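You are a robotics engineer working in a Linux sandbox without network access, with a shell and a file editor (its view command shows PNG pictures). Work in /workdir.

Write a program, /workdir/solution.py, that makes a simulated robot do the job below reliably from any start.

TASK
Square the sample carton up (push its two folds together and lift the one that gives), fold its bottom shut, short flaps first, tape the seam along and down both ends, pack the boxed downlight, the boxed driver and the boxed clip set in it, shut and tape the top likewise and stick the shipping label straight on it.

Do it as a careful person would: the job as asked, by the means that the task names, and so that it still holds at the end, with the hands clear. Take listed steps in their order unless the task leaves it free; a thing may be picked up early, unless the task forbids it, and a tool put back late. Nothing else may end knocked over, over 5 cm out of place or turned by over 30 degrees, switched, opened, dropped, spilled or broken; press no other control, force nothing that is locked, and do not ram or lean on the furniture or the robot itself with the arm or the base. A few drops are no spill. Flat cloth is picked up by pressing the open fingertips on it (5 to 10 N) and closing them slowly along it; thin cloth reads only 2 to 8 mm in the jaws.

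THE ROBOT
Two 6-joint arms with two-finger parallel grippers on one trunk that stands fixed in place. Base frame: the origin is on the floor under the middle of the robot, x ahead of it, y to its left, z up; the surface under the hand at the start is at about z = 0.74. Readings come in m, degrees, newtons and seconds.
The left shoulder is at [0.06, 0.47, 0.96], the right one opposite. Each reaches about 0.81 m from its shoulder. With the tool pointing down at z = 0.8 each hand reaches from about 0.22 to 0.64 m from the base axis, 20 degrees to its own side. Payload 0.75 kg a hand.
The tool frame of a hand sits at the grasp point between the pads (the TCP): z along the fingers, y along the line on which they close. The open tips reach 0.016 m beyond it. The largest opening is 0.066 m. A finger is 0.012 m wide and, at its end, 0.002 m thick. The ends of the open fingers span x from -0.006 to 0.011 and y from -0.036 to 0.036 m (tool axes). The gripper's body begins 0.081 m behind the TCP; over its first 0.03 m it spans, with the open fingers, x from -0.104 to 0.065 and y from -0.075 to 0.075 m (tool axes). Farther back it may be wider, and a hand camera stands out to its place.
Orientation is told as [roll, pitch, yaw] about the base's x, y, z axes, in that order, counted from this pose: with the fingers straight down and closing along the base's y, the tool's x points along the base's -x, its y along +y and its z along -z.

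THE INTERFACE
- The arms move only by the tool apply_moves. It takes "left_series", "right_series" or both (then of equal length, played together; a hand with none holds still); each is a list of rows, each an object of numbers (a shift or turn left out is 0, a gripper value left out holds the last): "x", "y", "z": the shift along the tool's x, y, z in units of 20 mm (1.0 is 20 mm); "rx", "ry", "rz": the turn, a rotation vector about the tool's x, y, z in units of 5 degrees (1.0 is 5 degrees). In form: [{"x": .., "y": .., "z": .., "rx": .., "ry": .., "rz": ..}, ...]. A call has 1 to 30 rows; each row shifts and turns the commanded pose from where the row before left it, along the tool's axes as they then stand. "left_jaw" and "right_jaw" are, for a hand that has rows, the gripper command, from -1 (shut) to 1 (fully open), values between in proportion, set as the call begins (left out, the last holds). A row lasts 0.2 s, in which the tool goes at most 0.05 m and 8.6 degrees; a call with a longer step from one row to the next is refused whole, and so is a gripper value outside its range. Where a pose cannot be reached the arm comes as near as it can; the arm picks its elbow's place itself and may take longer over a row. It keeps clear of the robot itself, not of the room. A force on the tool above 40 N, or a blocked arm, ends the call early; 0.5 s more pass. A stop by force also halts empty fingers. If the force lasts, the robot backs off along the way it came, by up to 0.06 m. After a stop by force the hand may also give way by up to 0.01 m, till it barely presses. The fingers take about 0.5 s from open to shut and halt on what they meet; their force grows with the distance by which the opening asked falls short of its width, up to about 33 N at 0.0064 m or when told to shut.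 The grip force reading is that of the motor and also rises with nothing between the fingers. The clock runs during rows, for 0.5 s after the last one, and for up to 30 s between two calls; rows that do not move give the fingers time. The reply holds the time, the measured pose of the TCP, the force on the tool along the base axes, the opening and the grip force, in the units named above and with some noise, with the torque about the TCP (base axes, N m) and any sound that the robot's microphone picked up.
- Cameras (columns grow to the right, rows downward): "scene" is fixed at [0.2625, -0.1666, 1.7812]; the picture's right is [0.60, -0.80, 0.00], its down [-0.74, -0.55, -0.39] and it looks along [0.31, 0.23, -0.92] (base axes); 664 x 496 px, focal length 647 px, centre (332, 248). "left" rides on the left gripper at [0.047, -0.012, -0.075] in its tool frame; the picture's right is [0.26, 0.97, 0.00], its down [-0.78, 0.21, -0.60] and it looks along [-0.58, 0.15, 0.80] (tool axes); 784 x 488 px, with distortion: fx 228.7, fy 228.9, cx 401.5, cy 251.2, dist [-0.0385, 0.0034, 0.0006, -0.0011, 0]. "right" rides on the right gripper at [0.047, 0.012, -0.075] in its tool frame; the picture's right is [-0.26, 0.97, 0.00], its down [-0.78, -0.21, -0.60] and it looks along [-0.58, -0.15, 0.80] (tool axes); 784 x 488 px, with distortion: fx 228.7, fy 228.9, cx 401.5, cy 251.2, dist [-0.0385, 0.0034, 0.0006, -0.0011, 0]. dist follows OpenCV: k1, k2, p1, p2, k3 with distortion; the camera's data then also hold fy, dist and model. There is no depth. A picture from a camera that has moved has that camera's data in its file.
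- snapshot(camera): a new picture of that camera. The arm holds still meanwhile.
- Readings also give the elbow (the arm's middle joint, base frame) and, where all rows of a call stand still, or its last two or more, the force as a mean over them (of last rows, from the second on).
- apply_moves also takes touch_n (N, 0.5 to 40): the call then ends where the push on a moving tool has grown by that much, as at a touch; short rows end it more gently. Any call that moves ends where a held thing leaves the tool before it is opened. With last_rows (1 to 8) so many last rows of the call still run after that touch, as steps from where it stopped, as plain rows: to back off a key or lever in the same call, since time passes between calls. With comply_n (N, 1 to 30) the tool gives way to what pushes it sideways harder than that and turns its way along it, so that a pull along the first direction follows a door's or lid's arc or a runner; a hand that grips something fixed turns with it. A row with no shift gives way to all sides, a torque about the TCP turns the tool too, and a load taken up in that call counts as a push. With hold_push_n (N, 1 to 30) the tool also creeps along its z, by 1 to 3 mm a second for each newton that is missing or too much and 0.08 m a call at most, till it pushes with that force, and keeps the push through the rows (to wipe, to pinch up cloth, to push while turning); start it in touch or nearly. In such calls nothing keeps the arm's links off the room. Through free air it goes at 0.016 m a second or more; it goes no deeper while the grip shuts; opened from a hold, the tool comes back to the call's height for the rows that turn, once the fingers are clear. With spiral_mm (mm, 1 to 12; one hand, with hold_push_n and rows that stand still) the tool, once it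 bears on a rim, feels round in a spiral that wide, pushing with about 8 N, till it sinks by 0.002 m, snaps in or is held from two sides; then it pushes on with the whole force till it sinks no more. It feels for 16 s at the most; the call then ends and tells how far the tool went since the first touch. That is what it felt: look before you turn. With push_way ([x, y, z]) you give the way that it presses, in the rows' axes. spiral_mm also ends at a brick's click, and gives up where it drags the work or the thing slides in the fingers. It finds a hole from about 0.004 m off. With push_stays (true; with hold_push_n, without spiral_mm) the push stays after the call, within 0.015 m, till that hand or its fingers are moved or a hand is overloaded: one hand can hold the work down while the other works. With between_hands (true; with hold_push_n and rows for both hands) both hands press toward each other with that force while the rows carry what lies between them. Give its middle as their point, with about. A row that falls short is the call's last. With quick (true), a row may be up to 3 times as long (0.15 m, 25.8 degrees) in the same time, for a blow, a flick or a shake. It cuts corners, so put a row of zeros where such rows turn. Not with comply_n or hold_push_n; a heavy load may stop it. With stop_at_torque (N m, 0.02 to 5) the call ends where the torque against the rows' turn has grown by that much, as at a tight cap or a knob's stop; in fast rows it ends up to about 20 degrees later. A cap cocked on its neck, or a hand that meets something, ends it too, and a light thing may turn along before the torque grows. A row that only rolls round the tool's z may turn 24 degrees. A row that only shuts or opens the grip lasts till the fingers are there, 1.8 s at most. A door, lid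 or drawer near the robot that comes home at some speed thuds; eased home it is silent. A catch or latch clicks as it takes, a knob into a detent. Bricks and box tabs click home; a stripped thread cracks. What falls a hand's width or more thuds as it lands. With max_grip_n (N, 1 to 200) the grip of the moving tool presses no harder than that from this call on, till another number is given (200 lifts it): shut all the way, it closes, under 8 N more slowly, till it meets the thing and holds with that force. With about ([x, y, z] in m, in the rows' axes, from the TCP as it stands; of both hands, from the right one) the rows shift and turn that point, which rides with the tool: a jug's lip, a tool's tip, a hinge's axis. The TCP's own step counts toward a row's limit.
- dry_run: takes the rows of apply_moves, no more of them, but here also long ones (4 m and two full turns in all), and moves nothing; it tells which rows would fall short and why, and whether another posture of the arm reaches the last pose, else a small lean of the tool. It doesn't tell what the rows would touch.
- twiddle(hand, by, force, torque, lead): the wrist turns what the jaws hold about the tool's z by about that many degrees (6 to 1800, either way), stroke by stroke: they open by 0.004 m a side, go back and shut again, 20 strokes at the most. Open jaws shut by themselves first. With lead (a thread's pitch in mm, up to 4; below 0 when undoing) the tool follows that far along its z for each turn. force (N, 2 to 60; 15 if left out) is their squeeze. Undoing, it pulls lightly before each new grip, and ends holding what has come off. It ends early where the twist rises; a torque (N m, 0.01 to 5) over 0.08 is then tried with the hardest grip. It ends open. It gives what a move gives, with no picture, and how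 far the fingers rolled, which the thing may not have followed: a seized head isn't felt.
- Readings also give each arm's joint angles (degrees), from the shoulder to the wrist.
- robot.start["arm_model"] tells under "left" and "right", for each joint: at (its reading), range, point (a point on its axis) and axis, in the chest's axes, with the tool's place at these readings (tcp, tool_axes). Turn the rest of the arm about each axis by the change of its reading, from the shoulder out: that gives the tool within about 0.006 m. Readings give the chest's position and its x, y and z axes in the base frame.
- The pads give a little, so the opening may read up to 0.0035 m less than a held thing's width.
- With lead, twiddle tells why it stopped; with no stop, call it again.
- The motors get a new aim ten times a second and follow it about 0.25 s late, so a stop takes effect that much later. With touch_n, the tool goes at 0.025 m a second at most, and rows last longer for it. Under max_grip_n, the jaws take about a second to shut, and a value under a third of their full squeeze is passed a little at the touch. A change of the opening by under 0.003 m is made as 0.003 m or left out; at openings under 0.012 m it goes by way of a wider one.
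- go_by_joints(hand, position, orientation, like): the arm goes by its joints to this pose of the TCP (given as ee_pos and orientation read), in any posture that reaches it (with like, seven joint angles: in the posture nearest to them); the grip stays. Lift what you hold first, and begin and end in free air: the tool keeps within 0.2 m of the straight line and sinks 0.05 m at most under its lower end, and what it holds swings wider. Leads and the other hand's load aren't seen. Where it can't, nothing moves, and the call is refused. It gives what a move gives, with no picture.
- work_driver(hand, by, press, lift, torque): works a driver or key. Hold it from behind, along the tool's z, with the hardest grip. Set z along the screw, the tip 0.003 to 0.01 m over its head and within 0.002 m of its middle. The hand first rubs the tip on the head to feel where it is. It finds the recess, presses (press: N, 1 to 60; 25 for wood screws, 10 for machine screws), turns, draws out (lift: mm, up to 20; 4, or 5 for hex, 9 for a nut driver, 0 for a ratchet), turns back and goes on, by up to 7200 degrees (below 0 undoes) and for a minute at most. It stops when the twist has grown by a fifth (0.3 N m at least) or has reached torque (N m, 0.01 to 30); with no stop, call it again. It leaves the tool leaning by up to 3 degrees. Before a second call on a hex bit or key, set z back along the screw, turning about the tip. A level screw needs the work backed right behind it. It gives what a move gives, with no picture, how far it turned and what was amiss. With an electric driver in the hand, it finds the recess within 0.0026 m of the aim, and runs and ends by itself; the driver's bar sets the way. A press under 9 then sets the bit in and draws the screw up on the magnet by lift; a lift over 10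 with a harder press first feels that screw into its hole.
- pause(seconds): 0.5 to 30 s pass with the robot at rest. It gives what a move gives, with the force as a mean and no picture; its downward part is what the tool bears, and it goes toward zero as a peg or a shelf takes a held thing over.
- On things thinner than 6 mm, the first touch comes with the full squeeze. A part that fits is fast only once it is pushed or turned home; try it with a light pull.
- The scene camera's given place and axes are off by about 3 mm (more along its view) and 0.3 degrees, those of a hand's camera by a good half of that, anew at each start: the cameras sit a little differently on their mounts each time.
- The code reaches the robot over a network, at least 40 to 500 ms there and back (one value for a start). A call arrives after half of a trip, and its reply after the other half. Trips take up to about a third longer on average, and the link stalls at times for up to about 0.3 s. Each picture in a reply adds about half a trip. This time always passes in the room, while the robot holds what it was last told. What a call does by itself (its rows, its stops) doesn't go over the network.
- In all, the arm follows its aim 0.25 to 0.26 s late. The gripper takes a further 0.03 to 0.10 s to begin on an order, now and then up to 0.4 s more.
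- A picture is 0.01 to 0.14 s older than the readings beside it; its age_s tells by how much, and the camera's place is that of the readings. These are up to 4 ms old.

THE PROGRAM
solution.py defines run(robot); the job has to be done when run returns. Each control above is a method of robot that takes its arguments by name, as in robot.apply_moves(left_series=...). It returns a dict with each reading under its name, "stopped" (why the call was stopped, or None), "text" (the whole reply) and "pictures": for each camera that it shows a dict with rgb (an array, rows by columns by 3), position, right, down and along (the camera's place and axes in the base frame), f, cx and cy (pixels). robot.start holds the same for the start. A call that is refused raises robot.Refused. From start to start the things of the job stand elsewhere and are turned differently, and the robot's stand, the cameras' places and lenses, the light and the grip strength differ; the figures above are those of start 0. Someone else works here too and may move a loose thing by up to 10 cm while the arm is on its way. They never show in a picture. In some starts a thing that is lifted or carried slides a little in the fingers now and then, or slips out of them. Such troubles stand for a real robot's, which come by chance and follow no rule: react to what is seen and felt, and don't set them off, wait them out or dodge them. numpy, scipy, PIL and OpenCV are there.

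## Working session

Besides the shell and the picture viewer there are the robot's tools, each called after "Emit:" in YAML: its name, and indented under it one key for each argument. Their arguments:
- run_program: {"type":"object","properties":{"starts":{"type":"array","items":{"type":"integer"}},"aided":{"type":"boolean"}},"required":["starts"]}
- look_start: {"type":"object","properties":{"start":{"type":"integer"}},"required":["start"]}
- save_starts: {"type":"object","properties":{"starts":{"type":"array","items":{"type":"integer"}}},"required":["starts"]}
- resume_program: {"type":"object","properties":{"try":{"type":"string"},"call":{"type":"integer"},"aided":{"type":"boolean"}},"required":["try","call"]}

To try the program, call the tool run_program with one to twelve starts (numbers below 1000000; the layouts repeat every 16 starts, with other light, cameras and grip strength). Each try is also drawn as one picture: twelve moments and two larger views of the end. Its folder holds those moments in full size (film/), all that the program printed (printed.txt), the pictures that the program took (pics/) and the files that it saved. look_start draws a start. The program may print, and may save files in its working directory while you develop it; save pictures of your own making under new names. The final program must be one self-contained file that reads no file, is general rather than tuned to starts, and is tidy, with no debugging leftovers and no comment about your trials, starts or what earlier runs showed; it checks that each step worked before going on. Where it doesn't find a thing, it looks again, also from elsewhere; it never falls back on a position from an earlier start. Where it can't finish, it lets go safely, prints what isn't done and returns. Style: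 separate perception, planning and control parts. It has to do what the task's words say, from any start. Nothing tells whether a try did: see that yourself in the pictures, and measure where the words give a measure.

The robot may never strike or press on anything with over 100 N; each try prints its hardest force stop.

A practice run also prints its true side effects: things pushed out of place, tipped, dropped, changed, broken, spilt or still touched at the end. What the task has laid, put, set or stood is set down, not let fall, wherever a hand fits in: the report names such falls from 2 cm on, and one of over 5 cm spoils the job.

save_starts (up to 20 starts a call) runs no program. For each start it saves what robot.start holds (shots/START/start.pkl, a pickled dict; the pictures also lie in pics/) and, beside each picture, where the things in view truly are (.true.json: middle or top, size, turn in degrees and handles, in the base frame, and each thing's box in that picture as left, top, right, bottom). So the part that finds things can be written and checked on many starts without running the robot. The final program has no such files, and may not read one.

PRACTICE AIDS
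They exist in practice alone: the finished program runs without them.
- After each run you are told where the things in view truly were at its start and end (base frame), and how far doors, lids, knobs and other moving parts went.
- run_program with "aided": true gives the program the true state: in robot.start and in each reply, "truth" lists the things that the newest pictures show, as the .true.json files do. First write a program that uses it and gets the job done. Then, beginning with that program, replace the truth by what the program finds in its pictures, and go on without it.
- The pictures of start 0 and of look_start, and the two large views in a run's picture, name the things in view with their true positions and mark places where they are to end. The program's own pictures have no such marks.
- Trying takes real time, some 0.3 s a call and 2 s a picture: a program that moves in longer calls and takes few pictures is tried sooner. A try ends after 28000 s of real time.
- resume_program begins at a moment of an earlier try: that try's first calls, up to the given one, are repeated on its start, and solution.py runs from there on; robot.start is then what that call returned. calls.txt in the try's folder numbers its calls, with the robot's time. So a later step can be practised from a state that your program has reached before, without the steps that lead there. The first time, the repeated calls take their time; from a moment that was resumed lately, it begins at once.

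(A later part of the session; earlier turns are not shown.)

```bash
cd /workdir; sed -n '/def slide_flat_carton/,/def fold_short_flaps/p' dev/src/60_job.py | grep -v "#dev"; sed -n '/def park/,/def search/p' dev/src/60_job.py | grep -v "#dev"; sed -n '/^class Arm/,/^class Rig/p' dev/src/50_control.py | grep -v "#dev" | sed -n '/def course/,$p'; sed -n '/^def first_good/,/^def /p' dev/src/40_planning.py
```

```text
    def slide_flat_carton(self, start, goal):
        """Presses on the flat carton near its folds and slides it."""
        course = [pressing_flat(place, 0, 8) for place in [start] + plan_flat_slide(self.scene, start, goal)]
        above = [pressing_flat(start, 0.08, 0), pressing_flat(start, 0.01, 0)]
        for hand, path in columns(above + course).items():
            self.approach(hand, path, 0.0)
        self.rig.move(**columns(above[1:]), settle=True)
        lower = self.rig.press(-Z, **dict(zip(HANDS, course[0])))
        self.rig.move(**{hand: [tips.shifted(-lower[hand] * Z) for tips in path]
                         for hand, path in columns(course[1:]).items()}, speed=0.04)
        self.rig.move(**columns([pressing_flat(goal, 0.005, 0), pressing_flat(goal, 0.08, 0)]), speed=0.06)
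        self.carton = flat_carton(*goal)
        self.park(*HANDS)

    # ---- squaring the carton up and turning it

    def square_up(self):
        """Opens the flat carton, and bends it past square for a while so that it springs back to square."""
        for _ in range(4):
            if self.carton.corner > 82:
                return
            if self.carton.corner < 16:
                self.lift_fold()
            else:
                self.overbend()
            self.park(*HANDS)
            self.see_carton()
        raise Trouble("the carton does not stay square")

    def expect_lying(self, ground, *corners):
        self.expected = [lying_carton(*ground.origin[:2], ground.yaw + 90, corner) for corner in corners]

    def lift_fold(self):
        """Pushes the two folds together, lifts the one that gives, and lets it down to where it then rests."""
        rig = self.rig
        near, lift, lower = (placed(self.carton.ground, part) for part in plan_opening())
        for hand in HANDS:
            self.approach(hand, near[hand] + lift[hand], 0.0)
        self.expect_lying(self.carton.ground, 30, 55)
        rig.move(**{hand: near[hand][1:2] for hand in HANDS}, settle=True)
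        rig.move(**{hand: near[hand][2:] for hand in HANDS}, speed=0.04, settle=True)
        rig.move(**lift, speed=0.025)
        rig.wait(15)
        rig.move(**lower, speed=0.06)

    def overbend(self):
        def slid(far):
            return self.carton.ground @ Frame(-far * Y)

        rig = self.rig
        slide = first_good(np.arange(0, 0.3, 0.02), lambda far: self.right.best_spare(
            [slid(far - 0.015) @ tips for tips in plan_overbend()[0]]), 8.0)
        near, lift = (placed(self.carton.ground, part) for part in plan_straddling(self.carton.corner, slide))
        for hand, opening in zip(HANDS, (0.0, STRADDLE - 0.004)):
            self.approach(hand, near[hand] + lift[hand], opening)
        self.expect_lying(slid(slide), 90, 65, 40)
        rig.move(**near, settle=True)
        rig.move(**lift, speed=0.035)
        ground = slid(slide - (self.left.pose.origin - self.left.aim.origin) @ self.carton.ground.axes[:, 1])
        ground = ground.shifted(-Z * (rig.press(-Z, right=ground @ astride_fold(88, 0, (3.5, -14)))["right"] + 0.001))
        rig.move(left=[ground @ at_fold(0.2, 0.04, -43), ground @ at_fold(0.3, 0.28, -30)])
        there, back = ([ground @ frame for frame in part] for part in plan_overbend())
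        rig.move(right=there, speed=0.03, jaws={"right": STRADDLE})
        rig.wait(45)
        rig.move(right=back, speed=0.06, jaws={"right": STRADDLE + 0.004})

    def tumble(self, plan, goal):
        rig, paths = self.rig, {hand: plan.paths(hand) for hand in HANDS}
        for hand, opening in zip(HANDS, (WIDEST, 0.0)):
            self.approach(hand, sum(paths[hand], []), opening)
        self.expected = [goal]
        for stage, speed in enumerate((0.15, 0.02, 0.06, 0.06)):
            rig.move(**{hand: paths[hand][stage] for hand in HANDS}, speed=speed, settle=stage == 0)
        self.park(*HANDS)
        self.see_carton()

    def stand_up(self):
        """Stands the carton on its top flaps."""
        if self.carton.lies:
            self.tumble(plan_standing_up(self.carton, self.work), upright_carton(*self.work, 90))
        if self.carton.lies:
            raise Trouble("the carton has not stood up")

    def turn_over(self):
        goal = upright_carton(*choose_packing_place(self.scene), 180, closed_below=True)
        if not self.carton.closed_below:
            self.tumble(plan_flip(self.carton, goal), goal)
        if not self.carton.closed_below:
            raise Trouble("the carton has not turned over")

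    def place_carton(self, place, yaw):
        """Pinches a long flap and draws the upright carton over the table, unless it already stands there."""
        rig = self.rig
        for _ in range(3):
            start = self.carton.frame
            goal = standing(*place, start.origin[2], yaw)
            if is_near(start, goal, 0.02, 7):
                return
            path = first_good((plan_drag(start, goal, *pinch) for pinch in PINCHES), self.right.best_spare, 8.0)
            self.approach("right", path, 0.04)
            rig.move(right=path[1:2], speed=0.08, settle=True)
            self.expected = [replace(self.carton, frame=start.blend(goal, share)) for share in (1, 0.5)]
            rig.grip("right", 0.0)
            rig.move(right=path[1:-1], speed=0.04)
            rig.grip("right", 0.04)
            rig.move(right=path[-1:])
            self.park("right")
            self.see_carton()
        raise Trouble("the carton cannot be drawn to its place")

    # ---- the flaps

    def fold_short_flaps(self):
    def park(self, *hands):
        """Takes the hands up and out to their own sides."""
        for arm in (self.rig.arms[hand] for hand in hands if not self.rig.arms[hand].parked):
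            home = self.rig.calibration.true_tcp(arm.hand, PARKED) @ arm.tool
            raised = arm.aim.pushing().shifted(Z * max(0.0, 1.06 - arm.aim.origin[2]))
            aside = raised.shifted((home.origin - raised.origin) * [0.5, 0.7, 0])
            paths = ([raised, home], [home]) if arm.planned[4] > 0 else ()
            for path in (*paths, [raised, aside], [aside], [raised]):
                if arm.can_hurry(path):
                    self.rig.move(**{arm.hand: path}, speed=FAST)
                    break
            self.rig.swing(arm.hand, PARKED)

    def approach(self, hand, path, opening=None):
        """Takes a hand to the first frame of a path, high in free air, in a posture that suits all of it."""
        arm, jaws = self.rig.arms[hand], None if opening is None else {hand: opening}
        top = max(arm.aim.origin[2], path[0].origin[2])
        way = [frame.pushing().shifted(Z * (top - frame.origin[2])) for frame in (arm.aim, path[0])]
        if not arm.can_hurry(way + path[:1], path):
            self.park(hand)
            way = [path[0]]
            if not arm.can_hurry(path[:1], path):
                self.rig.swing(hand, arm.posture_for(path))
        self.rig.move(**{hand: way + path[:1]}, speed=FAST, jaws=jaws)

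    # ---- looking

    def tour(self, hand, poses):
        """The views of a parked hand from those of the poses that it reaches."""
        views = []
        for pose in poses:
            if self.rig.arms[hand].can_hurry([pose]):
                self.rig.move(**{hand: [pose]}, speed=FAST, jaws={hand: WIDEST})
                views.append(self.rig.look(hand))
        self.park(hand)
        return views

    def search(self, what, find, near, views=None):
    def course(self, frames, start=None, margin=1.0):
        """The joint readings at which the tool stands in each of some closely spaced frames."""
        offsets, foot, _ = self.calibration.of_arm(self.hand)
        tcps = [(frame @ self.tool.inverse()).shifted(-foot) for frame in frames]
        start = self.planned if start is None else start
        return [joints - offsets for joints in trace(self.hand, start + offsets, tcps, margin)]

    def spare(self, frames, start=None):
        """The least that the joints keep from their stops, and the wrist from straight, along a path."""
        try:
            path = ([self.aim] if start is None else []) + list(frames)
            course = self.course(densify([path], 0.03)[0], start, -30)
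        except OutOfReach:
            return -math.inf
        bend = np.sign((self.planned if start is None else start)[4])
        offsets = self.calibration.of_arm(self.hand)[0]
        return min(min(joint_margin(joints), joint_margin(joints + offsets), bend * joints[4]) for joints in course)

    def can_follow(self, frames, margin=4.0):
        return self.spare(frames) >= margin

    def can_hurry(self, way, then=()):
        """Whether the tool can go a way fast with no sudden swing of a joint, and then follow a path."""
        try:
            course = self.course(densify([[self.aim] + way], FAST * ROW_TIME)[0])
        except OutOfReach:
            return False
        return np.abs(np.diff([self.planned] + course, axis=0)).max() < 35 and self.can_follow(way + list(then))

    def postures(self, frame):
        """The joint readings that put the tool in a frame: with the wrist bent as usual, and flipped."""
        offsets, foot, _ = self.calibration.of_arm(self.hand)
        return [joints - offsets for joints in joint_solutions(self.hand, (frame @ self.tool.inverse()).shifted(-foot))]

    def best_spare(self, frames):
        return max((self.spare(frames[:1] + frames, joints) for joints in self.postures(frames[0])), default=-math.inf)

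    def posture_for(self, frames):
        """The joint readings at the first frame from which the arm follows the rest with most to spare."""
        path = list(frames[:1]) + list(frames)
        options = [(self.spare(path, joints), joints) for joints in self.postures(path[0])]
        spare, joints = max(options, key=lambda option: option[0], default=(0.0, None))
        if spare < 1:
            raise OutOfReach(f"no posture of the {self.hand} arm suits the path from {np.round(path[0].origin, 2)}")
        return joints

    def springs(self, joints, push, twist):
        """By how much the joints give under the load and while the tool exerts a force and a torque."""
        posture = Posture(self.hand, joints + self.calibration.of_arm(self.hand)[0])
        torque = posture.jacobian((posture.tcp @ self.tool).origin).T @ np.r_[push, twist]
        torque += self.weight * posture.jacobian(posture.tcp.at(self.weight_centre))[2]
        return (np.degrees(torque / self.STIFFNESS) + self.SAG_AT_WRIST * posture.jacobian(posture.wrist)[2]
                + self.SAG_AT_TCP * posture.jacobian(posture.tcp.origin)[2])

    def lead(self, joints, push=ZERO, twist=ZERO):
        """Makes these joints the aim, and gives the joints to command for it."""
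        sprung = joints + self.springs(joints, push, twist)
        step = sprung - self.planned - self.springs(self.planned, self.push, self.twist)
        self.heading = np.where(np.abs(step) > 0.02, np.sign(step), self.heading)
        self.planned, self.push, self.twist = joints, push, twist
        led = sprung + self.STICTION * self.heading + self.trim
        return np.clip(led, *JOINT_RANGES.T)

    def correct(self):
        """Trims away what the arm now misses its aim by. For free air only."""
        miss = self.planned - self.joints
        self.trim = np.clip(self.trim + 0.9 * miss, -2.0, 2.0)
        self.heading = np.where(np.abs(miss) > 0.03, np.sign(miss), self.heading)

    def row(self, command):
        change = Frame().offset_to(self.command.inverse() @ command)
        self.command = command
        return dict(zip(("x", "y", "z", "rx", "ry", "rz"), map(float, change / ([0.02] * 3 + [5.0] * 3))))


class Rig:
def first_good(options, merit, enough):
    """The first option with enough merit, or else the best."""
    rated = []
    for option in options:
        rated.append((merit(option), option))
        if rated[-1][0] >= enough:
            break
    return max(rated, key=lambda pair: pair[0])[1]


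def peering(eye, target, side):
```

```bash
cd /workdir; sed -n '/^def find_box/,/^def gun_parts/p' dev/src/30_perception.py | grep -v "#dev"; sed -n '/^def seen_inside/,/^def /p' dev/src/30_perception.py; sed -n '/def pack/,/def take_label/p' dev/src/60_job.py | grep -v "#dev"; cat dev/src/48_plan_packing.py; grep -n "^BOX_" -A3 dev/src/20_shapes.py dev/src/30_perception.py | head -20; sed -n '/^class Box/,/^def lying_box/p' dev/src/20_shapes.py
```

```text
def find_box(views, name, papers, near=None, floor=TABLE, screen=None):
    """The named box where it lies, on a broad or on a narrow side, or None. A white one does not show against papers."""
    if BOX_COLOURS[name] is WHITE:
        views = [view.blind_to(papers) for view in views]
    length, wide, high = BOX_SIZES[name]
    sizes = [(length, wide, high), (length, high, wide)]
    shapes = [lambda v, size=size: [lying_box(size, *v, floor).solids()] for size in sizes]
    found = locate(views, [BOX_COLOURS[name]], shapes, floor + 0.8 * high, np.arange(0, 180, 9), near, screen)
    return found and lying_box(sizes[found[0]], *found[1], floor)


def gun_parts(frame):
def seen_inside(views, carton, name):
    """How much of a box is to be seen in the open carton, as a share of its top."""
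    length, width, height = BOX_SIZES[name]
    grid = itertools.product(np.arange(-LENGTH / 2, LENGTH / 2, CELL), np.arange(-WIDTH / 2, WIDTH / 2, CELL))
    points = carton.frame.at([(x, y, height - SHORT_HINGE) for x, y in grid])
    shares = [shown_at(view, view.layer(BOX_COLOURS[name])[0], points, carton.solids()) for view in views]
    return max((share.filled(0) > 0.6).sum() for share in shares) * CELL ** 2 / (length * width)


def seam_spots(part):
    def pack(self, name):
        """Packs a box, unless it has slipped into the carton already, and sees that it is in there."""
        if seen_inside(self.rig.look_around(), self.carton, name) < 0.3:
            self.place_carton(choose_packing_place(self.scene), 180)
            self.put_in(name, *self.plan_putting_in(name))
            inside = seen_inside(self.rig.look_around("left"), self.carton, name)
            self.park("left")
            if inside < 0.3:
                raise Trouble(f"the {name} is not to be seen in the carton")
        del self.scene.boxes[name]

    def plan_putting_in(self, name):
        """The grip on a box and its turn in the carton. A box that does not lie handy is first set so."""
        for _ in range(3):
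            plan = plan_packing(self.see_box(name), name, self.carton, self.scene.obstacles(but=name) + self.carton.solids())
            if plan:
                return plan
            zone = Solids([block([-0.17, -0.15, -0.1], [0.17, 0.15, 0.1])]).placed(self.carton.frame)
            if not (self.set_aside(name, zone) or self.draw_in(name)):
                break
            self.park("left")
        raise OutOfReach(f"the {name} cannot be taken so that it goes into the carton")

    def put_in(self, name, grip, turned):
        rig = self.rig
        self.pick_box("left", name, grip)
        rig.move(left=[over_carton(self.left.aim)])
        self.see_carton()
        size = self.scene.boxes[name].size
        way_in = plan_way_in(self.carton, berth(self.carton, name, size, turned) @ grip)
        rig.move(left=carrying("left", self.left.aim, way_in[0], size, grip))
        rig.move(left=way_in[1:2], speed=0.06, settle=True)
        rig.move(left=way_in[2:], speed=0.04)
        rig.grip("left", size[1] + 0.007)
        self.left.unload()
        rig.move(left=way_in[2:3], speed=0.05)
        if name == "downlight":
            shove = plan_shoving(self.carton, way_in[-1])
            rig.move(left=shove[:1], speed=0.05)
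            rig.move(left=shove[1:], speed=0.04, jaws={"left": 0.0})
        rig.move(left=way_in[1::-1], speed=0.08)

    # ---- the label

    def take_label(self):


# ======================================================================================
# Planning: packing. The hand is nearly as wide as the carton, so it leans to keep its body in the middle.
# ======================================================================================

BERTHS = {"downlight": (0.0, -0.036, -20), "driver": (-0.045, 0.02, 9), "clip set": (0.063, 0.022, 10)}


def carton_floor(carton):
    return standing(*carton.frame.origin[:2], TABLE + 2 * BOARD, wrap(carton.frame.yaw, 180))


def berth(carton, name, size, turned):
    """The frame of a box as it is set down on the carton's floor, tilted with the hand."""
    x, y, tilt = BERTHS[name]
    _, width, height = size
    return carton_floor(carton) @ Frame([x, y, (width * abs(sin(tilt)) + height * cos(tilt)) / 2],
                                        turn(X, tilt) @ turn(Z, turned))


def over_carton(tips):
    return tips.shifted(Z * (TABLE + 0.235 - tips.origin[2]))


def plan_way_in(carton, tips):
    """From over the rim down to fingertips near the floor. The hand's body passes the flaps in the middle."""
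    floor = carton_floor(carton)
    aside = floor.axes[:, 1] * floor.local(tips.at([0, 0, -0.105]))[1]
    high = over_carton(tips.shifted(-aside))
    return [high.turned(turn(floor.axes[:, 0], -10 * (tips.axes[:, 2] @ floor.axes[:, 1] > 0))),
            tips.shifted(0.125 * Z - aside), tips.shifted(0.055 * Z), tips]


def plan_packing(box, name, carton, obstacles, margin=3.0):
    """The grip on a box, and its turn in the carton, that leave the left hand the most room in there."""
    floor, skin = carton_floor(carton), hand_solids(box.size[1] + 0.008).skin(0.015)

    def room(choice):
        body = floor.local((berth(carton, name, box.size, choice[1]) @ choice[0] @ FINGERTIP.inverse()).at(skin))
        return min(LENGTH / 2 - np.abs(body[body[:, 2] < 0.195, 0]).max(), 0.016)

    choices = [(box_grip(box.size, back, pitch, along=along), turned)
               for along in (0, 0.12, -0.12) for pitch in (0, 7, -7, 14, -14, 21, -21, 28, -28)
               for back in (False, True) for turned in (0, 180)]
    for grip, turned in sorted(choices, key=lambda choice: -round(room(choice), 3)):
        start, way_in = box.frame @ grip, plan_way_in(carton, berth(carton, name, box.size, turned) @ grip)
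        if room((grip, turned)) > 0.009 and can_work_at("left", start, obstacles):
            way = carrying("left", over_carton(hover_over(start)), way_in[0], box.size, grip)
            shove = plan_shoving(carton, way_in[-1]) if name == "downlight" else []
            if can_carry("left", [hover_over(start)] + way + way_in + shove, margin):
                return grip, turned
    return None


def is_handy(scene, name, box):
    """Whether the left hand will be able to pack a box from where it lies."""
    carton = upright_carton(*choose_packing_place(scene), 180, closed_below=True)
    return plan_packing(box, name, carton, scene.obstacles(but=name) + carton.solids(), 7.0) is not None


def plan_shoving(carton, tips):
    """After the downlight is set down at these fingertips: the shut ones come down beside it, and push it
    to the wall, which makes room for the other boxes."""
    floor = carton_floor(carton)
    tips = floor.inverse() @ tips
    return [floor @ Frame([tips.origin[0], y, z], turn(X, tilt - BERTHS["downlight"][2]) @ tips.axes)
            for y, z, tilt in ((-0.02, 0.07, -12), (0.014, 0.06, 5), (0.014, 0.012, 5), (-0.026, 0.012, -16),
                               (-0.015, 0.014, -10), (-0.018, 0.07, -12))]
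dev/src/20_shapes.py:169:BOX_SIZES = {"downlight": (0.165, 0.055, 0.042), "driver": (0.12, 0.046, 0.032), "clip set": (0.075, 0.05, 0.03)}
dev/src/20_shapes.py-170-
dev/src/20_shapes.py-171-
dev/src/20_shapes.py-172-@dataclass
--
dev/src/30_perception.py:402:BOX_COLOURS = {"downlight": WHITE, "driver": BLUE, "clip set": YELLOW}
dev/src/30_perception.py-403-GUN_COLOURS = [HUB, HUB, HUB, replace(TAPE, on_dark=True)]
dev/src/30_perception.py-404-
dev/src/30_perception.py-405-
class Box:
    """A box about its middle, x along its length; its size is given as it lies."""
    frame: Frame
    size: np.ndarray

    @property
    def floor(self):
        return self.frame.origin[2] - self.size[2] / 2

    def solids(self):
        return Solids([(self.frame.origin, self.frame.axes, self.size / 2)])


def lying_box(size, x, y, yaw, floor=TABLE):
```

```bash
cd /workdir; for d in runs/08[5-9]_start* runs/09*_start* runs/10[0-3]_start*; do [ -f $d/log.txt ] && grep -q "DROP " $d/log.txt || { l=$(grep -h "TROUBLE" $d/log.txt 2>/dev/null | grep -i "left the tool\|not in the hand\|has slid" | grep -i "right\|gun" | head -2 | cut -c1-230 | sed 's/a move was stopped: stopped in//; s/; the commanded pose is now the measured one//'); [ -n "$l" ] && echo "$(basename $d): $l"; }; done; ls -d runs/08[5-9]_start* runs/09*_start* runs/10[0-3]_start* | wc -l; sed -n '/^class Hold/,$p' dev/src/30_perception.py | grep -v "#dev"; sed -n '/^def fit_hang\|^def held_gun_parts/,/^class Hold/p' dev/src/30_perception.py | grep -v "#dev"
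```

```text
090_start17: 812/1801 TROUBLE Trouble  row 20 (right hand): the held thing left the tool tape_seam:2613 take_gun:2525 move:1902 play:1920 check:1927
095_start1: 365/769 TROUBLE Trouble  row 4 (right hand): the held thing left the tool seal:2588 tape_seam:2742 tape_wall:2679 press_on_wall:2667 move:1970
095_start7: 594/1199 TROUBLE Trouble  row 13 (right hand): the held thing left the tool return_gun:2632 put_gun_back:2650 move:1970 play:1987 check:2003
097_start1: 347/738 TROUBLE Trouble the tape gun has slid in the fingers take_gun:2694 see_held_gun:2270
099_start17: 404/925 TROUBLE Trouble  row 12 (right hand): the held thing left the tool return_gun:2716 put_gun_back:2736 move:2021 play:2038 check:2054
099_start34: 136/252 TROUBLE Trouble  row 4 (right hand): the held thing left the tool make_room:2344 <genexpr>:2344 hand_over:2370 transfer:2394 pick_box:2411
456/1058 TROUBLE Trouble the tape gun has slid in the fingers seal:2643 tape_seam:2836 tape_top:2802 land_on_top:2790 see_held_gun:2286
099_start7: 1337/2564 TROUBLE Trouble  row 14 (right hand): the held thing left the tool return_gun:2716 put_gun_back:2736 move:2021 play:2038 check:2054
102_start40: 396/889 TROUBLE Trouble  row 13 (right hand): the held thing left the tool return_gun:2834 put_gun_back:2854 move:2136 play:2153 check:2169
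103_start48: 876/1822 TROUBLE Trouble  row 5 (right hand): the held thing left the tool return_gun:2869 put_gun_back:2889 move:2171 play:2188 check:2204
100
class Hold:
    """How the gun is held: its slip in the jaws, and the shift and turn by which the hand stands off its reading.

    The two are told apart, as the hand's camera goes with the hand, and as the jaws let the gun slip only in some ways.
    """
    slip: np.ndarray
    stray: np.ndarray = field(default_factory=lambda: np.zeros(6))
    spread: tuple = (0.004, 0.002, 0.003, 2, 6, 2) + (0.003,) * 3 + (1,) * 3
    LATER_SPREAD = (0.003, 0.0003, 0.001, 2, 4, 4) + (0.002,) * 3 + (0.7,) * 3

    @property
    def hang(self):
        """The slip that has the gun in the same place with the hand where it is read."""
        gun = GUN_GRIP @ Frame(self.stray[:3], spin(self.stray[3:])) @ GUN_GRIP.inverse() @ hanging(self.slip)
        return np.r_[(gun.origin - GUN_GRIP.origin) @ gun.axes + GUN_GRIP.origin, rotvec(gun.axes)]

    def followed(self, close, afar, tcp, pry=0.0):
        """The hold that the hand's view and the scene's now show; it is thought to be pried so much farther."""
        def hand(numbers):
            return tcp @ Frame(numbers[6:9], spin(numbers[9:]))

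        def parts(numbers):
            return held_gun_parts(hand(numbers) @ GUN_GRIP.inverse() @ hanging(numbers[:6]))

        def camera(view, numbers):
            return hand(numbers) @ tcp.inverse() @ view.frame if view is close else view.frame

        close.clear[:] = 1
        expected = replace(self, slip=self.slip + np.r_[ZERO, pry * Z])
        rough = fit_held_gun(close, afar, tcp @ GUN_GRIP.inverse(), expected.hang)
        if rough.share < 0.33:
            return expected
        kept, slid = np.r_[self.slip, self.stray], np.r_[self.slip, self.stray]
        kept[5], slid[[0, 4, 5]] = rough.numbers[5], rough.numbers[[0, 4, 5]]
        prior = slid if abs(slid[0] - kept[0]) > 0.008 else kept
        fit = max((fit_outline([close, afar], HELD_GUN_COLOURS, parts, prior, self.spread, (24, 12, 7),
                               start=start, camera=camera)
                   for start in (kept, slid)), key=lambda fit: fit.merit)
        return Hold(*np.split(fit.numbers, 2), self.LATER_SPREAD)
def held_gun_parts(frame):
    return [part.placed(frame) for part in (GUN_HANDLE, *GUN_HUBS, GUN_TAPE)]


def fit_held_gun(close, afar, ideal, hang):
    """Roughly how the gun hangs in the jaws, from the hand's view and the scene's, and from how it last hung.

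    The jaws let it turn about the grip and slide, even to the handle's end. The hub's rim gives another first guess.
    """
    def rim_misses(numbers):
        gun = ideal @ hanging(numbers)
        eye, ways = gun.local(close.frame.origin), close.rays(rim) @ gun.axes
        spots = eye + ways * (math.copysign(TAPE_HALF, eye[2]) - eye[2]) / ways[:, 2:]
        return np.r_[(np.hypot(*(spots[:, :2] - ROLL).T) - HUB_RADIUS) / 0.001, (numbers - hang) / spread]

    def refined(guess, reaches):
        return fit_outline([close, afar], HELD_GUN_COLOURS, lambda v: held_gun_parts(ideal @ hanging(v)),
                           guess, spread, reaches)

    spread = np.array([0.005, 0.001, 0.003, 4, 6, 5])
    blobs = cv2.findContours((close.layer(HUB)[0] > 0.5).astype(np.uint8), cv2.RETR_EXTERNAL, cv2.CHAIN_APPROX_NONE)[0]
    rim = max((blob[:, 0] for blob in blobs if blob[:, 0, 1].min() < 3), key=len, default=np.zeros((0, 2)))
    rim = rim[rim.min(1) > 3][::6]
    guesses = [hang, least_squares(rim_misses, hang, x_scale=spread, loss="soft_l1").x] if len(rim) > 15 else [hang]
    fits = [refined(guess, (30, 16, 8, 7)) for guess in guesses]
    slips = list(itertools.product(np.arange(0.03, 0.11, 0.012), (-10, 8)))
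    for doubtful, least, settings, pries in ((0.55, 0.0, ((0.0, 0), (0.012, 12)), (-20, -12, -4, 4, 12)),
                                             (0.4, 0.5, slips, (-12, 0, 12))):
        if max(fits, key=lambda fit: fit.merit).share < doubtful:
            more = (refined(np.array([out, 0, -0.002, 0, droop, pry]), (30, 16, 8, 7))
                    for (out, droop), pry in itertools.product(settings, pries))
            fits += [fit for fit in more if fit.share > least]
    return refined(max(fits, key=lambda fit: fit.merit).numbers, (12, 8, 7))


@dataclass(frozen=True)
class Hold:
```

```bash
cd /workdir; for r in 095_start7 099_start17 099_start7 102_start40 103_start48; do echo == $r; grep -h -B3 "left the tool" runs/$r/log.txt | grep -v "^--" | tail -4 | cut -c1-250; done; echo; grep -h " back " runs/103_start*/log.txt | cut -c1-200 | awk 'NR%2==1' | head -24; sed -n '/^class GunLift\|^class Lift/,/^def /p' dev/src/47_plan_tape.py; grep -n "def plan_leaving_seam" -A8 dev/src/47_plan_tape.py
```

```text
== 095_start7
593/1188 G back true [-489  533  -30] est [-491  526  -31] aim [-492  527  -29] turn [ 0.2 -1.   0.2] F [-5  2 -8] tw 0.23 op 21.7 box [389 -48 876] 153 q [-42  18 117 -63 -80  -8]
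593/1188    lay 2.964669021291911
594/1199 STOPPED stopped in row 13 (right hand): the held thing left the tool; the commanded pose is now the measured one
594/1199 TROUBLE Trouble a move was stopped: stopped in row 13 (right hand): the held thing left the tool; the commanded pose is now the measured one return_gun:2632 put_gun_back:2650 move:1970 play:1987 check:2003
== 099_start17
403/920    lay 9.001319438271366
404/925 HEARD thud
404/925 STOPPED stopped in row 12 (right hand): the held thing left the tool; the commanded pose is now the measured one
404/925 TROUBLE Trouble a move was stopped: stopped in row 12 (right hand): the held thing left the tool; the commanded pose is now the measured one return_gun:2716 put_gun_back:2736 move:2021 play:2038 check:2054
== 099_start7
1336/2559    lay 10.009664773988334
1337/2564 HEARD thud
1337/2564 STOPPED stopped in row 14 (right hand): the held thing left the tool; the commanded pose is now the measured one
1337/2564 TROUBLE Trouble a move was stopped: stopped in row 14 (right hand): the held thing left the tool; the commanded pose is now the measured one return_gun:2716 put_gun_back:2736 move:2021 play:2038 check:2054
== 102_start40
395/882    lay 8.580534426078884
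396/889 HEARD thud, thud
396/889 STOPPED stopped in row 13 (right hand): the held thing left the tool; the commanded pose is now the measured one
396/889 TROUBLE Trouble a move was stopped: stopped in row 13 (right hand): the held thing left the tool; the commanded pose is now the measured one return_gun:2834 put_gun_back:2854 move:2136 play:2153 check:2169
== 103_start48
875/1818    lay 7.7424755560784035
876/1822 HEARD thud
876/1822 STOPPED stopped in row 5 (right hand): the held thing left the tool; the commanded pose is now the measured one
876/1822 TROUBLE Trouble a move was stopped: stopped in row 5 (right hand): the held thing left the tool; the commanded pose is now the measured one return_gun:2869 put_gun_back:2889 move:2171 play:2188 check:2204

467/1084 G back true [-62 177  48] est [-63 181  50] aim [-65 180  52] turn [-0.   0.3 -0.4] F [ 3  2 -6] tw 0.15 op 21.9 box [387 -47 876] 152 q [ 27 -25 124 -87 -31  60]
934/2092 G back true [-63 174  52] est [-62 174  51] aim [-64 175  52] turn [-0.   0.2 -0.4] F [ 0 -1 -7] tw 0.13 op 22.2 box [386 -42 792] 150 q [ 30 -21 137 -58 -33  27]
419/1028 G back true [-69 189  60] est [-69 185  61] aim [-69 187  58] turn [ 0.2 -1.2 -0.1] F [ 0  1 -6] tw 0.18 op 20.0 box [384 -39 876] 153 q [ 31 -23 128 -68 -32  40]
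876/2032 G back true [-108  166   73] est [-109  169   72] aim [-109  174   65] turn [ 0.3 -1.6 -0.5] F [-1 -1 -7] tw 0.22 op 21.2 box [385 -45 792] 150 q [ 29 -15 140 -53 -53   3]
402/815 G back true [-73 142  53] est [-71 152  52] aim [-73 152  50] turn [-0.3  1.7  0. ] F [ 0 -1 -7] tw 0.16 op 22.8 box [387  11 876] 152 q [ 36 -18 121 -66 -26  44]
821/1588 G back true [-84 195  66] est [-84 184  65] aim [-84 186  59] turn [ 0.4 -2.5 -0.9] F [ 0 -2 -8] tw 0.16 op 19.6 box [386   8 792] 150 q [ 41 -17 133 -32 -26   8]
404/914 G back true [-80 190  53] est [-79 189  53] aim [-79 188  55] turn [ 0.1 -0.5 -0.7] F [ 3  4 -6] tw 0.17 op 19.6 box [396 -44 876] 152 q [ 28 -25 122 -89 -30  68]
809/1730 G back true [-131  182   79] est [-131  180   78] aim [-131  179   76] turn [-0.   0.2 -0.5] F [-1 -1 -8] tw 0.26 op 20.6 box [393 -41 792] 150 q [ 29 -21 139 -48 -39   5]
421/863 G back true [-67 200  58] est [-70 198  61] aim [-74 196  61] turn [ 0.  -0.3 -1.2] F [ 2  2 -7] tw 0.16 op 21.1 box [393 -49 876] 151 q [ 27 -26 129 -73 -33  45]
889/1716 G back true [-88 183  61] est [-90 185  60] aim [-82 184  56] turn [-0.2  1.  -0.9] F [ 1 -2 -8] tw 0.18 op 20.9 box [393 -46 792] 150 q [ 27 -22 138 -58 -35  25]
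389/891 G back true [-71 171  68] est [-70 176  66] aim [-69 179  61] turn [ 0.1 -0.6  0.2] F [-1 -1 -6] tw 0.17 op 22.2 box [420 -40 876] 152 q [ 24 -17 124 -60 -41  36]
870/1811 G back true [-71 167  58] est [-69 168  56] aim [-70 167  57] turn [-0.1  0.4  0.5] F [-1 -1 -6] tw 0.16 op 21.8 box [418 -39 792] 150 q [ 27 -13 136 -46 -43  18]
435/912 G back true [-70 162  52] est [-66 164  52] aim [-70 164  56] turn [-0.   0.2  0.5] F [ 3  3 -6] tw 0.20 op 22.2 box [391 -47 876] 153 q [ 25 -23 127 -71 -37  44]
893/1775 G back true [-72 158  55] est [-70 161  54] aim [-70 160  56] turn [-0.1  0.7  0.2] F [-1 -1 -8] tw 0.16 op 22.4 box [387 -43 792] 150 q [ 30 -18 141 -42 -41  11]
456/932 G back true [-133  171   70] est [-128  179   72] aim [-127  173   72] turn [-0.2  1.  -0.4] F [ 3  2 -6] tw 0.31 op 21.3 box [386 -54 876] 152 q [ 24 -24 125 -77 -39  38]
871/1735 G back true [-76 200  62] est [-78 192  62] aim [-77 192  58] turn [ 0.3 -1.7 -0.9] F [-1 -1 -8] tw 0.16 op 19.8 box [386 -45 792] 150 q [ 33 -21 139 -47 -31  23]
439/1030 G back true [-73 195  60] est [-75 198  61] aim [-73 198  59] turn [ 0.  -0.1 -1.3] F [ 3  3 -6] tw 0.15 op 19.5 box [383 -44 876] 154 q [ 32 -25 124 -88 -26  60]
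859/1961 G back true [-120  169   75] est [-121  175   73] aim [-123  175   72] turn [-0.4  2.1 -1. ] F [ 0  1 -8] tw 0.22 op 20.3 box [385 -43 792] 151 q [ 31 -19 139 -56 -42   8]
395/929 G back true [-81 171  55] est [-78 173  53] aim [-80 173  56] turn [-0.1  0.3 -0.7] F [ 1  3 -5] tw 0.19 op 21.7 box [389  14 876] 153 q [ 35 -18 121 -68 -28  46]
806/1823 G back true [-78 168  55] est [-80 170  53] aim [-79 169  55] turn [-0.1  0.6 -0.6] F [ 0 -2 -8] tw 0.12 op 21.7 box [388  11 792] 151 q [ 38 -15 133 -41 -30  17]
432/863 G back true [-73 171  52] est [-73 177  53] aim [-71 177  52] turn [-0.3  1.6 -0.4] F [ 2  2 -6] tw 0.17 op 21.7 box [392 -41 876] 152 q [ 28 -25 125 -78 -31  53]
829/1602 G back true [-67 176  52] est [-67 179  52] aim [-66 178  52] turn [-0.2  1.1 -0.6] F [ 0 -1 -7] tw 0.18 op 21.8 box [389 -37 792] 150 q [ 33 -22 138 -54 -29  27]
478/984 G back true [-71 189  56] est [-72 191  57] aim [-72 191  57] turn [ 0.1 -0.5  0.5] F [ 2  2 -6] tw 0.19 op 20.5 box [395 -45 876] 151 q [ 30 -30 127 -92 -25  70]
882/1801 G back true [-104  166   70] est [-106  163   70] aim [-106  162   66] turn [ 0.1 -0.5 -0.2] F [-1  0 -8] tw 0.21 op 19.7 box [391 -40 792] 149 q [ 28 -18 141 -50 -47  12]
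class GunLift:
    """How the lying gun is taken up and laid back.

    The hand leans sideways to keep the forearm off its stop, and pitches to allow for the gun's sag. The gun
    rolls up from its side with its nose near the table, and sweeps round meanwhile to spare the wrist.
    """
    gun: Frame
    lean: float
    pitch: float
    sweep: float

    def grip(self, up=0.0):
        tilt = turn(X, self.lean + 50 * up) @ turn(Y, self.pitch - 50 * up)
        return self.gun @ GUN_GRIP.shifted(up * Z).turned(tilt) @ FINGERTIP

    @property
    def hang(self):
        """How the gun hangs in the hand as it is gripped."""
        return np.r_[ZERO, rotvec((turn(X, self.lean) @ turn(Y, self.pitch)).T)]

    def rollers(self):
        def rolled(share, up):
            axes = turn(Z, self.sweep * share) @ self.gun.axes @ turn(Y, 28 * share) @ turn(X, 58 * share)
            return Frame(self.gun.at(GUN_NOSE) + up * Z, axes) @ Frame(ROLLER - GUN_NOSE)

        return [rolled(k / 10, min(0.01, 0.005 * k)) for k in range(11)] + [rolled(1.2, 0.05), rolled(1.45, 0.15)]

    def taking(self):
        """The fingertips' path down to the handle and up with the gun."""
        fingers = gun_as_tool(self.hang, 90).inverse() @ FINGERTIP
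        return [self.grip(0.13), self.grip(0.06)] + [roller @ fingers for roller in self.rollers()]

    def laying(self, hang):
        """The fingertips' path that lays the gun back. It has slid in the jaws, but squares itself as it rolls."""
        held, lying = gun_as_tool(hang), gun_as_tool(self.hang + hang * [1, 0, 0, 0, 0, 0], 90)
        return [roller.shifted(0.002 * Z) @ held.blend(lying, done).inverse() @ FINGERTIP
                for roller, done in zip(self.rollers()[::-1], np.r_[0, 0, np.linspace(0, 1, 11)])]


def is_clear(tips, obstacles):
175:def plan_leaving_seam():
176-    """Up from the far wall and back over the carton. The gun leans, so that the wrist stays bent."""
177-    return [rolling(x, 0.06, slope).shifted(y * Y).turned(turn(X, lean))
178-            for x, y, slope, lean in ((END + 0.04, 0, 50, -20), (0.0, 0.08, 75, -20), (-0.08, 0.16, 70, 0))]
179-
180-
181-def holding_aside(force=0.0, up=0.0):
182-    """The open left fingertips on the far flap, leaning out of the gun's way."""
183-    return Frame([0.03, -0.064, LID + 0.003 + up], leaning(-90, 30, 270), -force * Z)
```

```bash
cd /workdir; sed -n '/^def is_clear/,/^def rolling\|^# The strokes/p' dev/src/47_plan_tape.py; sed -n '/^def shown_at/,/^def /p' dev/src/30_perception.py; sed -n '/def layer/,/def /p' dev/src/30_perception.py | head -30
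```

```text
def is_clear(tips, obstacles):
    """Whether the right arm has a posture for these fingertips in which the hand touches nothing."""
    tcp = tips @ FINGERTIP.inverse()
    return bool(joint_solutions("right", tcp)) and obstacles.distance(tcp.at(OPEN_HAND)).min() > 0.003


def gun_courses(gun, goal, obstacles, shares):
    """Level frames through which the lying gun slides to a goal, or by these shares of the shift and the turn."""
    start, body = place_of(gun), GUN_BULK.placed(standing(*gun.origin[:2], 0, gun.yaw).inverse() @ gun)
    for moved, turned in shares:
        end = start + np.r_[moved * (goal.origin[:2] - start[:2]), turned * wrap(goal.yaw - gun.yaw)]
        for course in plan_slides(body, start, end, obstacles, [(0, -0.07, 0.07)] * 2)[:2]:
            yield [resting_gun(*place) for place in [start] + course]


def plan_gun_slides(gun, goal, obstacles):
    """Paths of the fingertips that pinch the handle from above and slide the gun."""
    aside = math.copysign(1, gun.axes[2, 2]) * GUN_GRIP.origin[1]
    grips = [Frame([along, aside, -0.014], turn(X, roll) @ turn(Y, pitch) @ turn(Z, back) @ DOWN)
             for roll in (0, 14, -14) for back in (0, 180)
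             for along, pitch in ((-0.06, 0), (-0.06, -20), (-0.045, -40), (-0.12, 0), (-0.085, 20), (-0.135, 30))]
    grips = [grip for grip in grips if is_clear(resting_gun(*place_of(gun)) @ grip, obstacles)]
    for course in gun_courses(gun, goal, obstacles, ((1, 1), (1, 0.5), (0.5, 0.5), (0.6, 0.15))) if grips else ():
        yield from ([frame @ grip for frame in course] for grip in grips)


def strokes(spots, gun):
    """Paths of the shut fingertips through spots, with the hand leaning toward its shoulder and clear of the gun."""
    first = spots[0].origin
    toward = bearing(shoulder("right") - first)
    for lean, aside, back in itertools.product((0, 20, 35, 45, 55), (0, 30, -30), (0, 180)):
        axes = leaning(toward + aside, lean, toward + aside + back)
        if GUN_BULK.placed(gun).distance((Frame(first + 0.01 * Z, axes) @ FINGERTIP.inverse()).at(SHUT_HAND)).min() > 0:
            yield [Frame(spot.origin, axes, spot.push) for spot in spots]


def plan_gun_drags(gun, goal, obstacles):
    """For a gun whose handle is out of reach: paths on which the fingertips press on its side and draw it nearer."""
    for course, along in itertools.product(gun_courses(gun, goal, obstacles, ((1, 0), (0.5, 0))), (0.03, 0.07)):
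        yield from strokes([frame @ Frame([along, 0.0, TAPE_HALF + 0.002], push=-12 * Z) for frame in course], gun)


def plan_gun_tippings(gun, obstacles):
    """For a gun that stands on edge: paths on which the fingertips press on its roll and rock it over.

    It goes on to its plate if there is room on that side, and if it stays within reach.
    """
    def rocked(way, angle):
        edge = Frame(np.r_[top[:2], TABLE] + TAPE_HALF * way)
        return edge @ Frame(axes=turn(np.cross(Z, way), angle)) @ edge.inverse()

    top = gun.at([*ROLL, 0]) + ROLL_RADIUS * Z
    for way in sorted((-gun.axes[:, 2], gun.axes[:, 2]), key=lambda way: norm(top + 0.075 * way - shoulder("right")) > 0.77):
        if obstacles.distance(GUN_BULK.placed(rocked(way, 90) @ gun).skin()).min() > 0:
            yield from strokes([Frame(rocked(way, angle).at(top + 0.011 * way), push=(angle / 5 - 12) * Z)
                                for angle in range(0, 49, 8)], gun)


def plan_gun_turnings(gun):
    """For a gun on its wrong side: paths that lift it by the handle's end till it hangs, and lay it down the other way."""
    level = standing(*gun.origin[:2], TABLE, gun.yaw + 180)
    stops = ((0.125, 0.022, 15), (0.096, 0.14, 10), (0.03, 0.23, 0), (0.03, 0.315, -5), (0.07, 0.315, 45), (0.07, 0.275, 45),
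             (0.015, 0.25, 35), (-0.06, 0.195, 20), (-0.108, 0.12, 10), (-0.125, 0.031, 0))
    for back, roll in itertools.product((0, 180), (0, 10, -10)):
        yield [level @ Frame([x, GUN_GRIP.origin[1], z], turn(Y, -pitch) @ turn(X, roll) @ turn(Z, back) @ DOWN) @ FINGERTIP
               for x, z, pitch in stops]


def plan_gun_moves(gun, goal, obstacles):
    """The next move that brings a gun nearer to lying at its goal, as choices: each a path and a force to pinch with."""
    if abs(gun.axes[2, 2]) < 0.5:
        choices = [(plan_gun_tippings(gun, obstacles), 0)]
    else:
        over = gun.axes[2, 2] < 0
        goal = goal.turned(turn(Z, 180 * over))
        arrived = is_near(resting_gun(*place_of(gun)), goal, 0.05, 25)
        choices = [(plan_gun_turnings(gun), LIGHT_GRIP)] if over and arrived else []
        choices += [(plan_gun_slides(gun, goal, obstacles), FULL_GRIP), (plan_gun_drags(gun, goal, obstacles), 0)]
    for paths, force in choices:
        for path in paths:
            if all(is_clear(tips, obstacles) for tips in path[::-1]):
                yield [hover_over(path[0].pushing()).shifted(0.03 * Z)] + path + [hover_over(path[-1].pushing())], force


def gun_as_tool(hang, most=(10, 9, 30)):
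    """The roller as the hand's tool. The wrist can make good only so much of each turn of the gun in the jaws."""
    roller = GUN_GRIP.inverse() @ hanging(hang) @ Frame(ROLLER)
    return Frame(roller.origin, GUN_GRIP.axes.T @ spin(np.clip(hang[3:], np.negative(most), most)))


def rolling(x, z, slope, push=(0, 0)):
def shown_at(view, image, points, screen):
    """What an image made from the view holds at these points; masked where the view does not show them."""
    eye, at = view.frame.origin, view.project(points).T[::-1]
    shown = view.sees(points) & (screen.hits(eye, points - eye) > 1) & (map_coordinates(view.clear, at, order=0) > 0)
    return np.ma.array(map_coordinates(image, at, order=1), mask=~shown)


def seen_inside(views, carton, name):
    def layer(self, colour):
        """For each pixel, how much it has of the colour, and how sure that is: the robot is dark."""
        ca, cb = colour.chroma
        a, b = self.shades(ca / cb if abs(cb) > 0.05 else 0.0)
        size = math.hypot(ca, cb)
        along, across = (ca * a + cb * b) / size ** 2, (cb * a - ca * b) / size
        light = self.light / self.level
        share = (np.clip(along, 0, 1) * np.clip(2 - np.abs(across) / colour.stray / (0.7 + 0.3 * np.abs(along)), 0, 1)
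                 * np.clip(2 * (colour.strongest - along) + 1, 0, 1) * np.clip((light - colour.dimmest) / 0.1 + 1, 0, 1))
        if colour.pale:
            share = np.where(self.burnt, np.clip(b / cb, 0, 1), share)
        share[self.light > 256] = colour.pale
        if colour.stickers:
            around = cv2.morphologyEx((share > 0.6).astype(np.uint8), cv2.MORPH_CLOSE, np.ones((3, 3), np.uint8))
            outlines = cv2.findContours(around, cv2.RETR_EXTERNAL, cv2.CHAIN_APPROX_SIMPLE)[0]
            around = cv2.drawContours(around, [cv2.convexHull(outline) for outline in outlines], -1, 1, -1)
            share = np.maximum(share, cv2.erode(around, np.ones((3, 3), np.uint8)))
        sure = np.maximum(np.clip((light - max(colour.dimmest, 0.42)) / 0.1 + 0.5, 0, 1), share > 0.8)
        return share, self.clear * (np.ones_like(sure) if colour.on_dark else sure)


class Edges:
    """Where a colour really ends in a view, near samples of the outline that some solids would have."""
    FLANK = 4

    def __init__(self, view, layer, solids, reach, screen=None):
```

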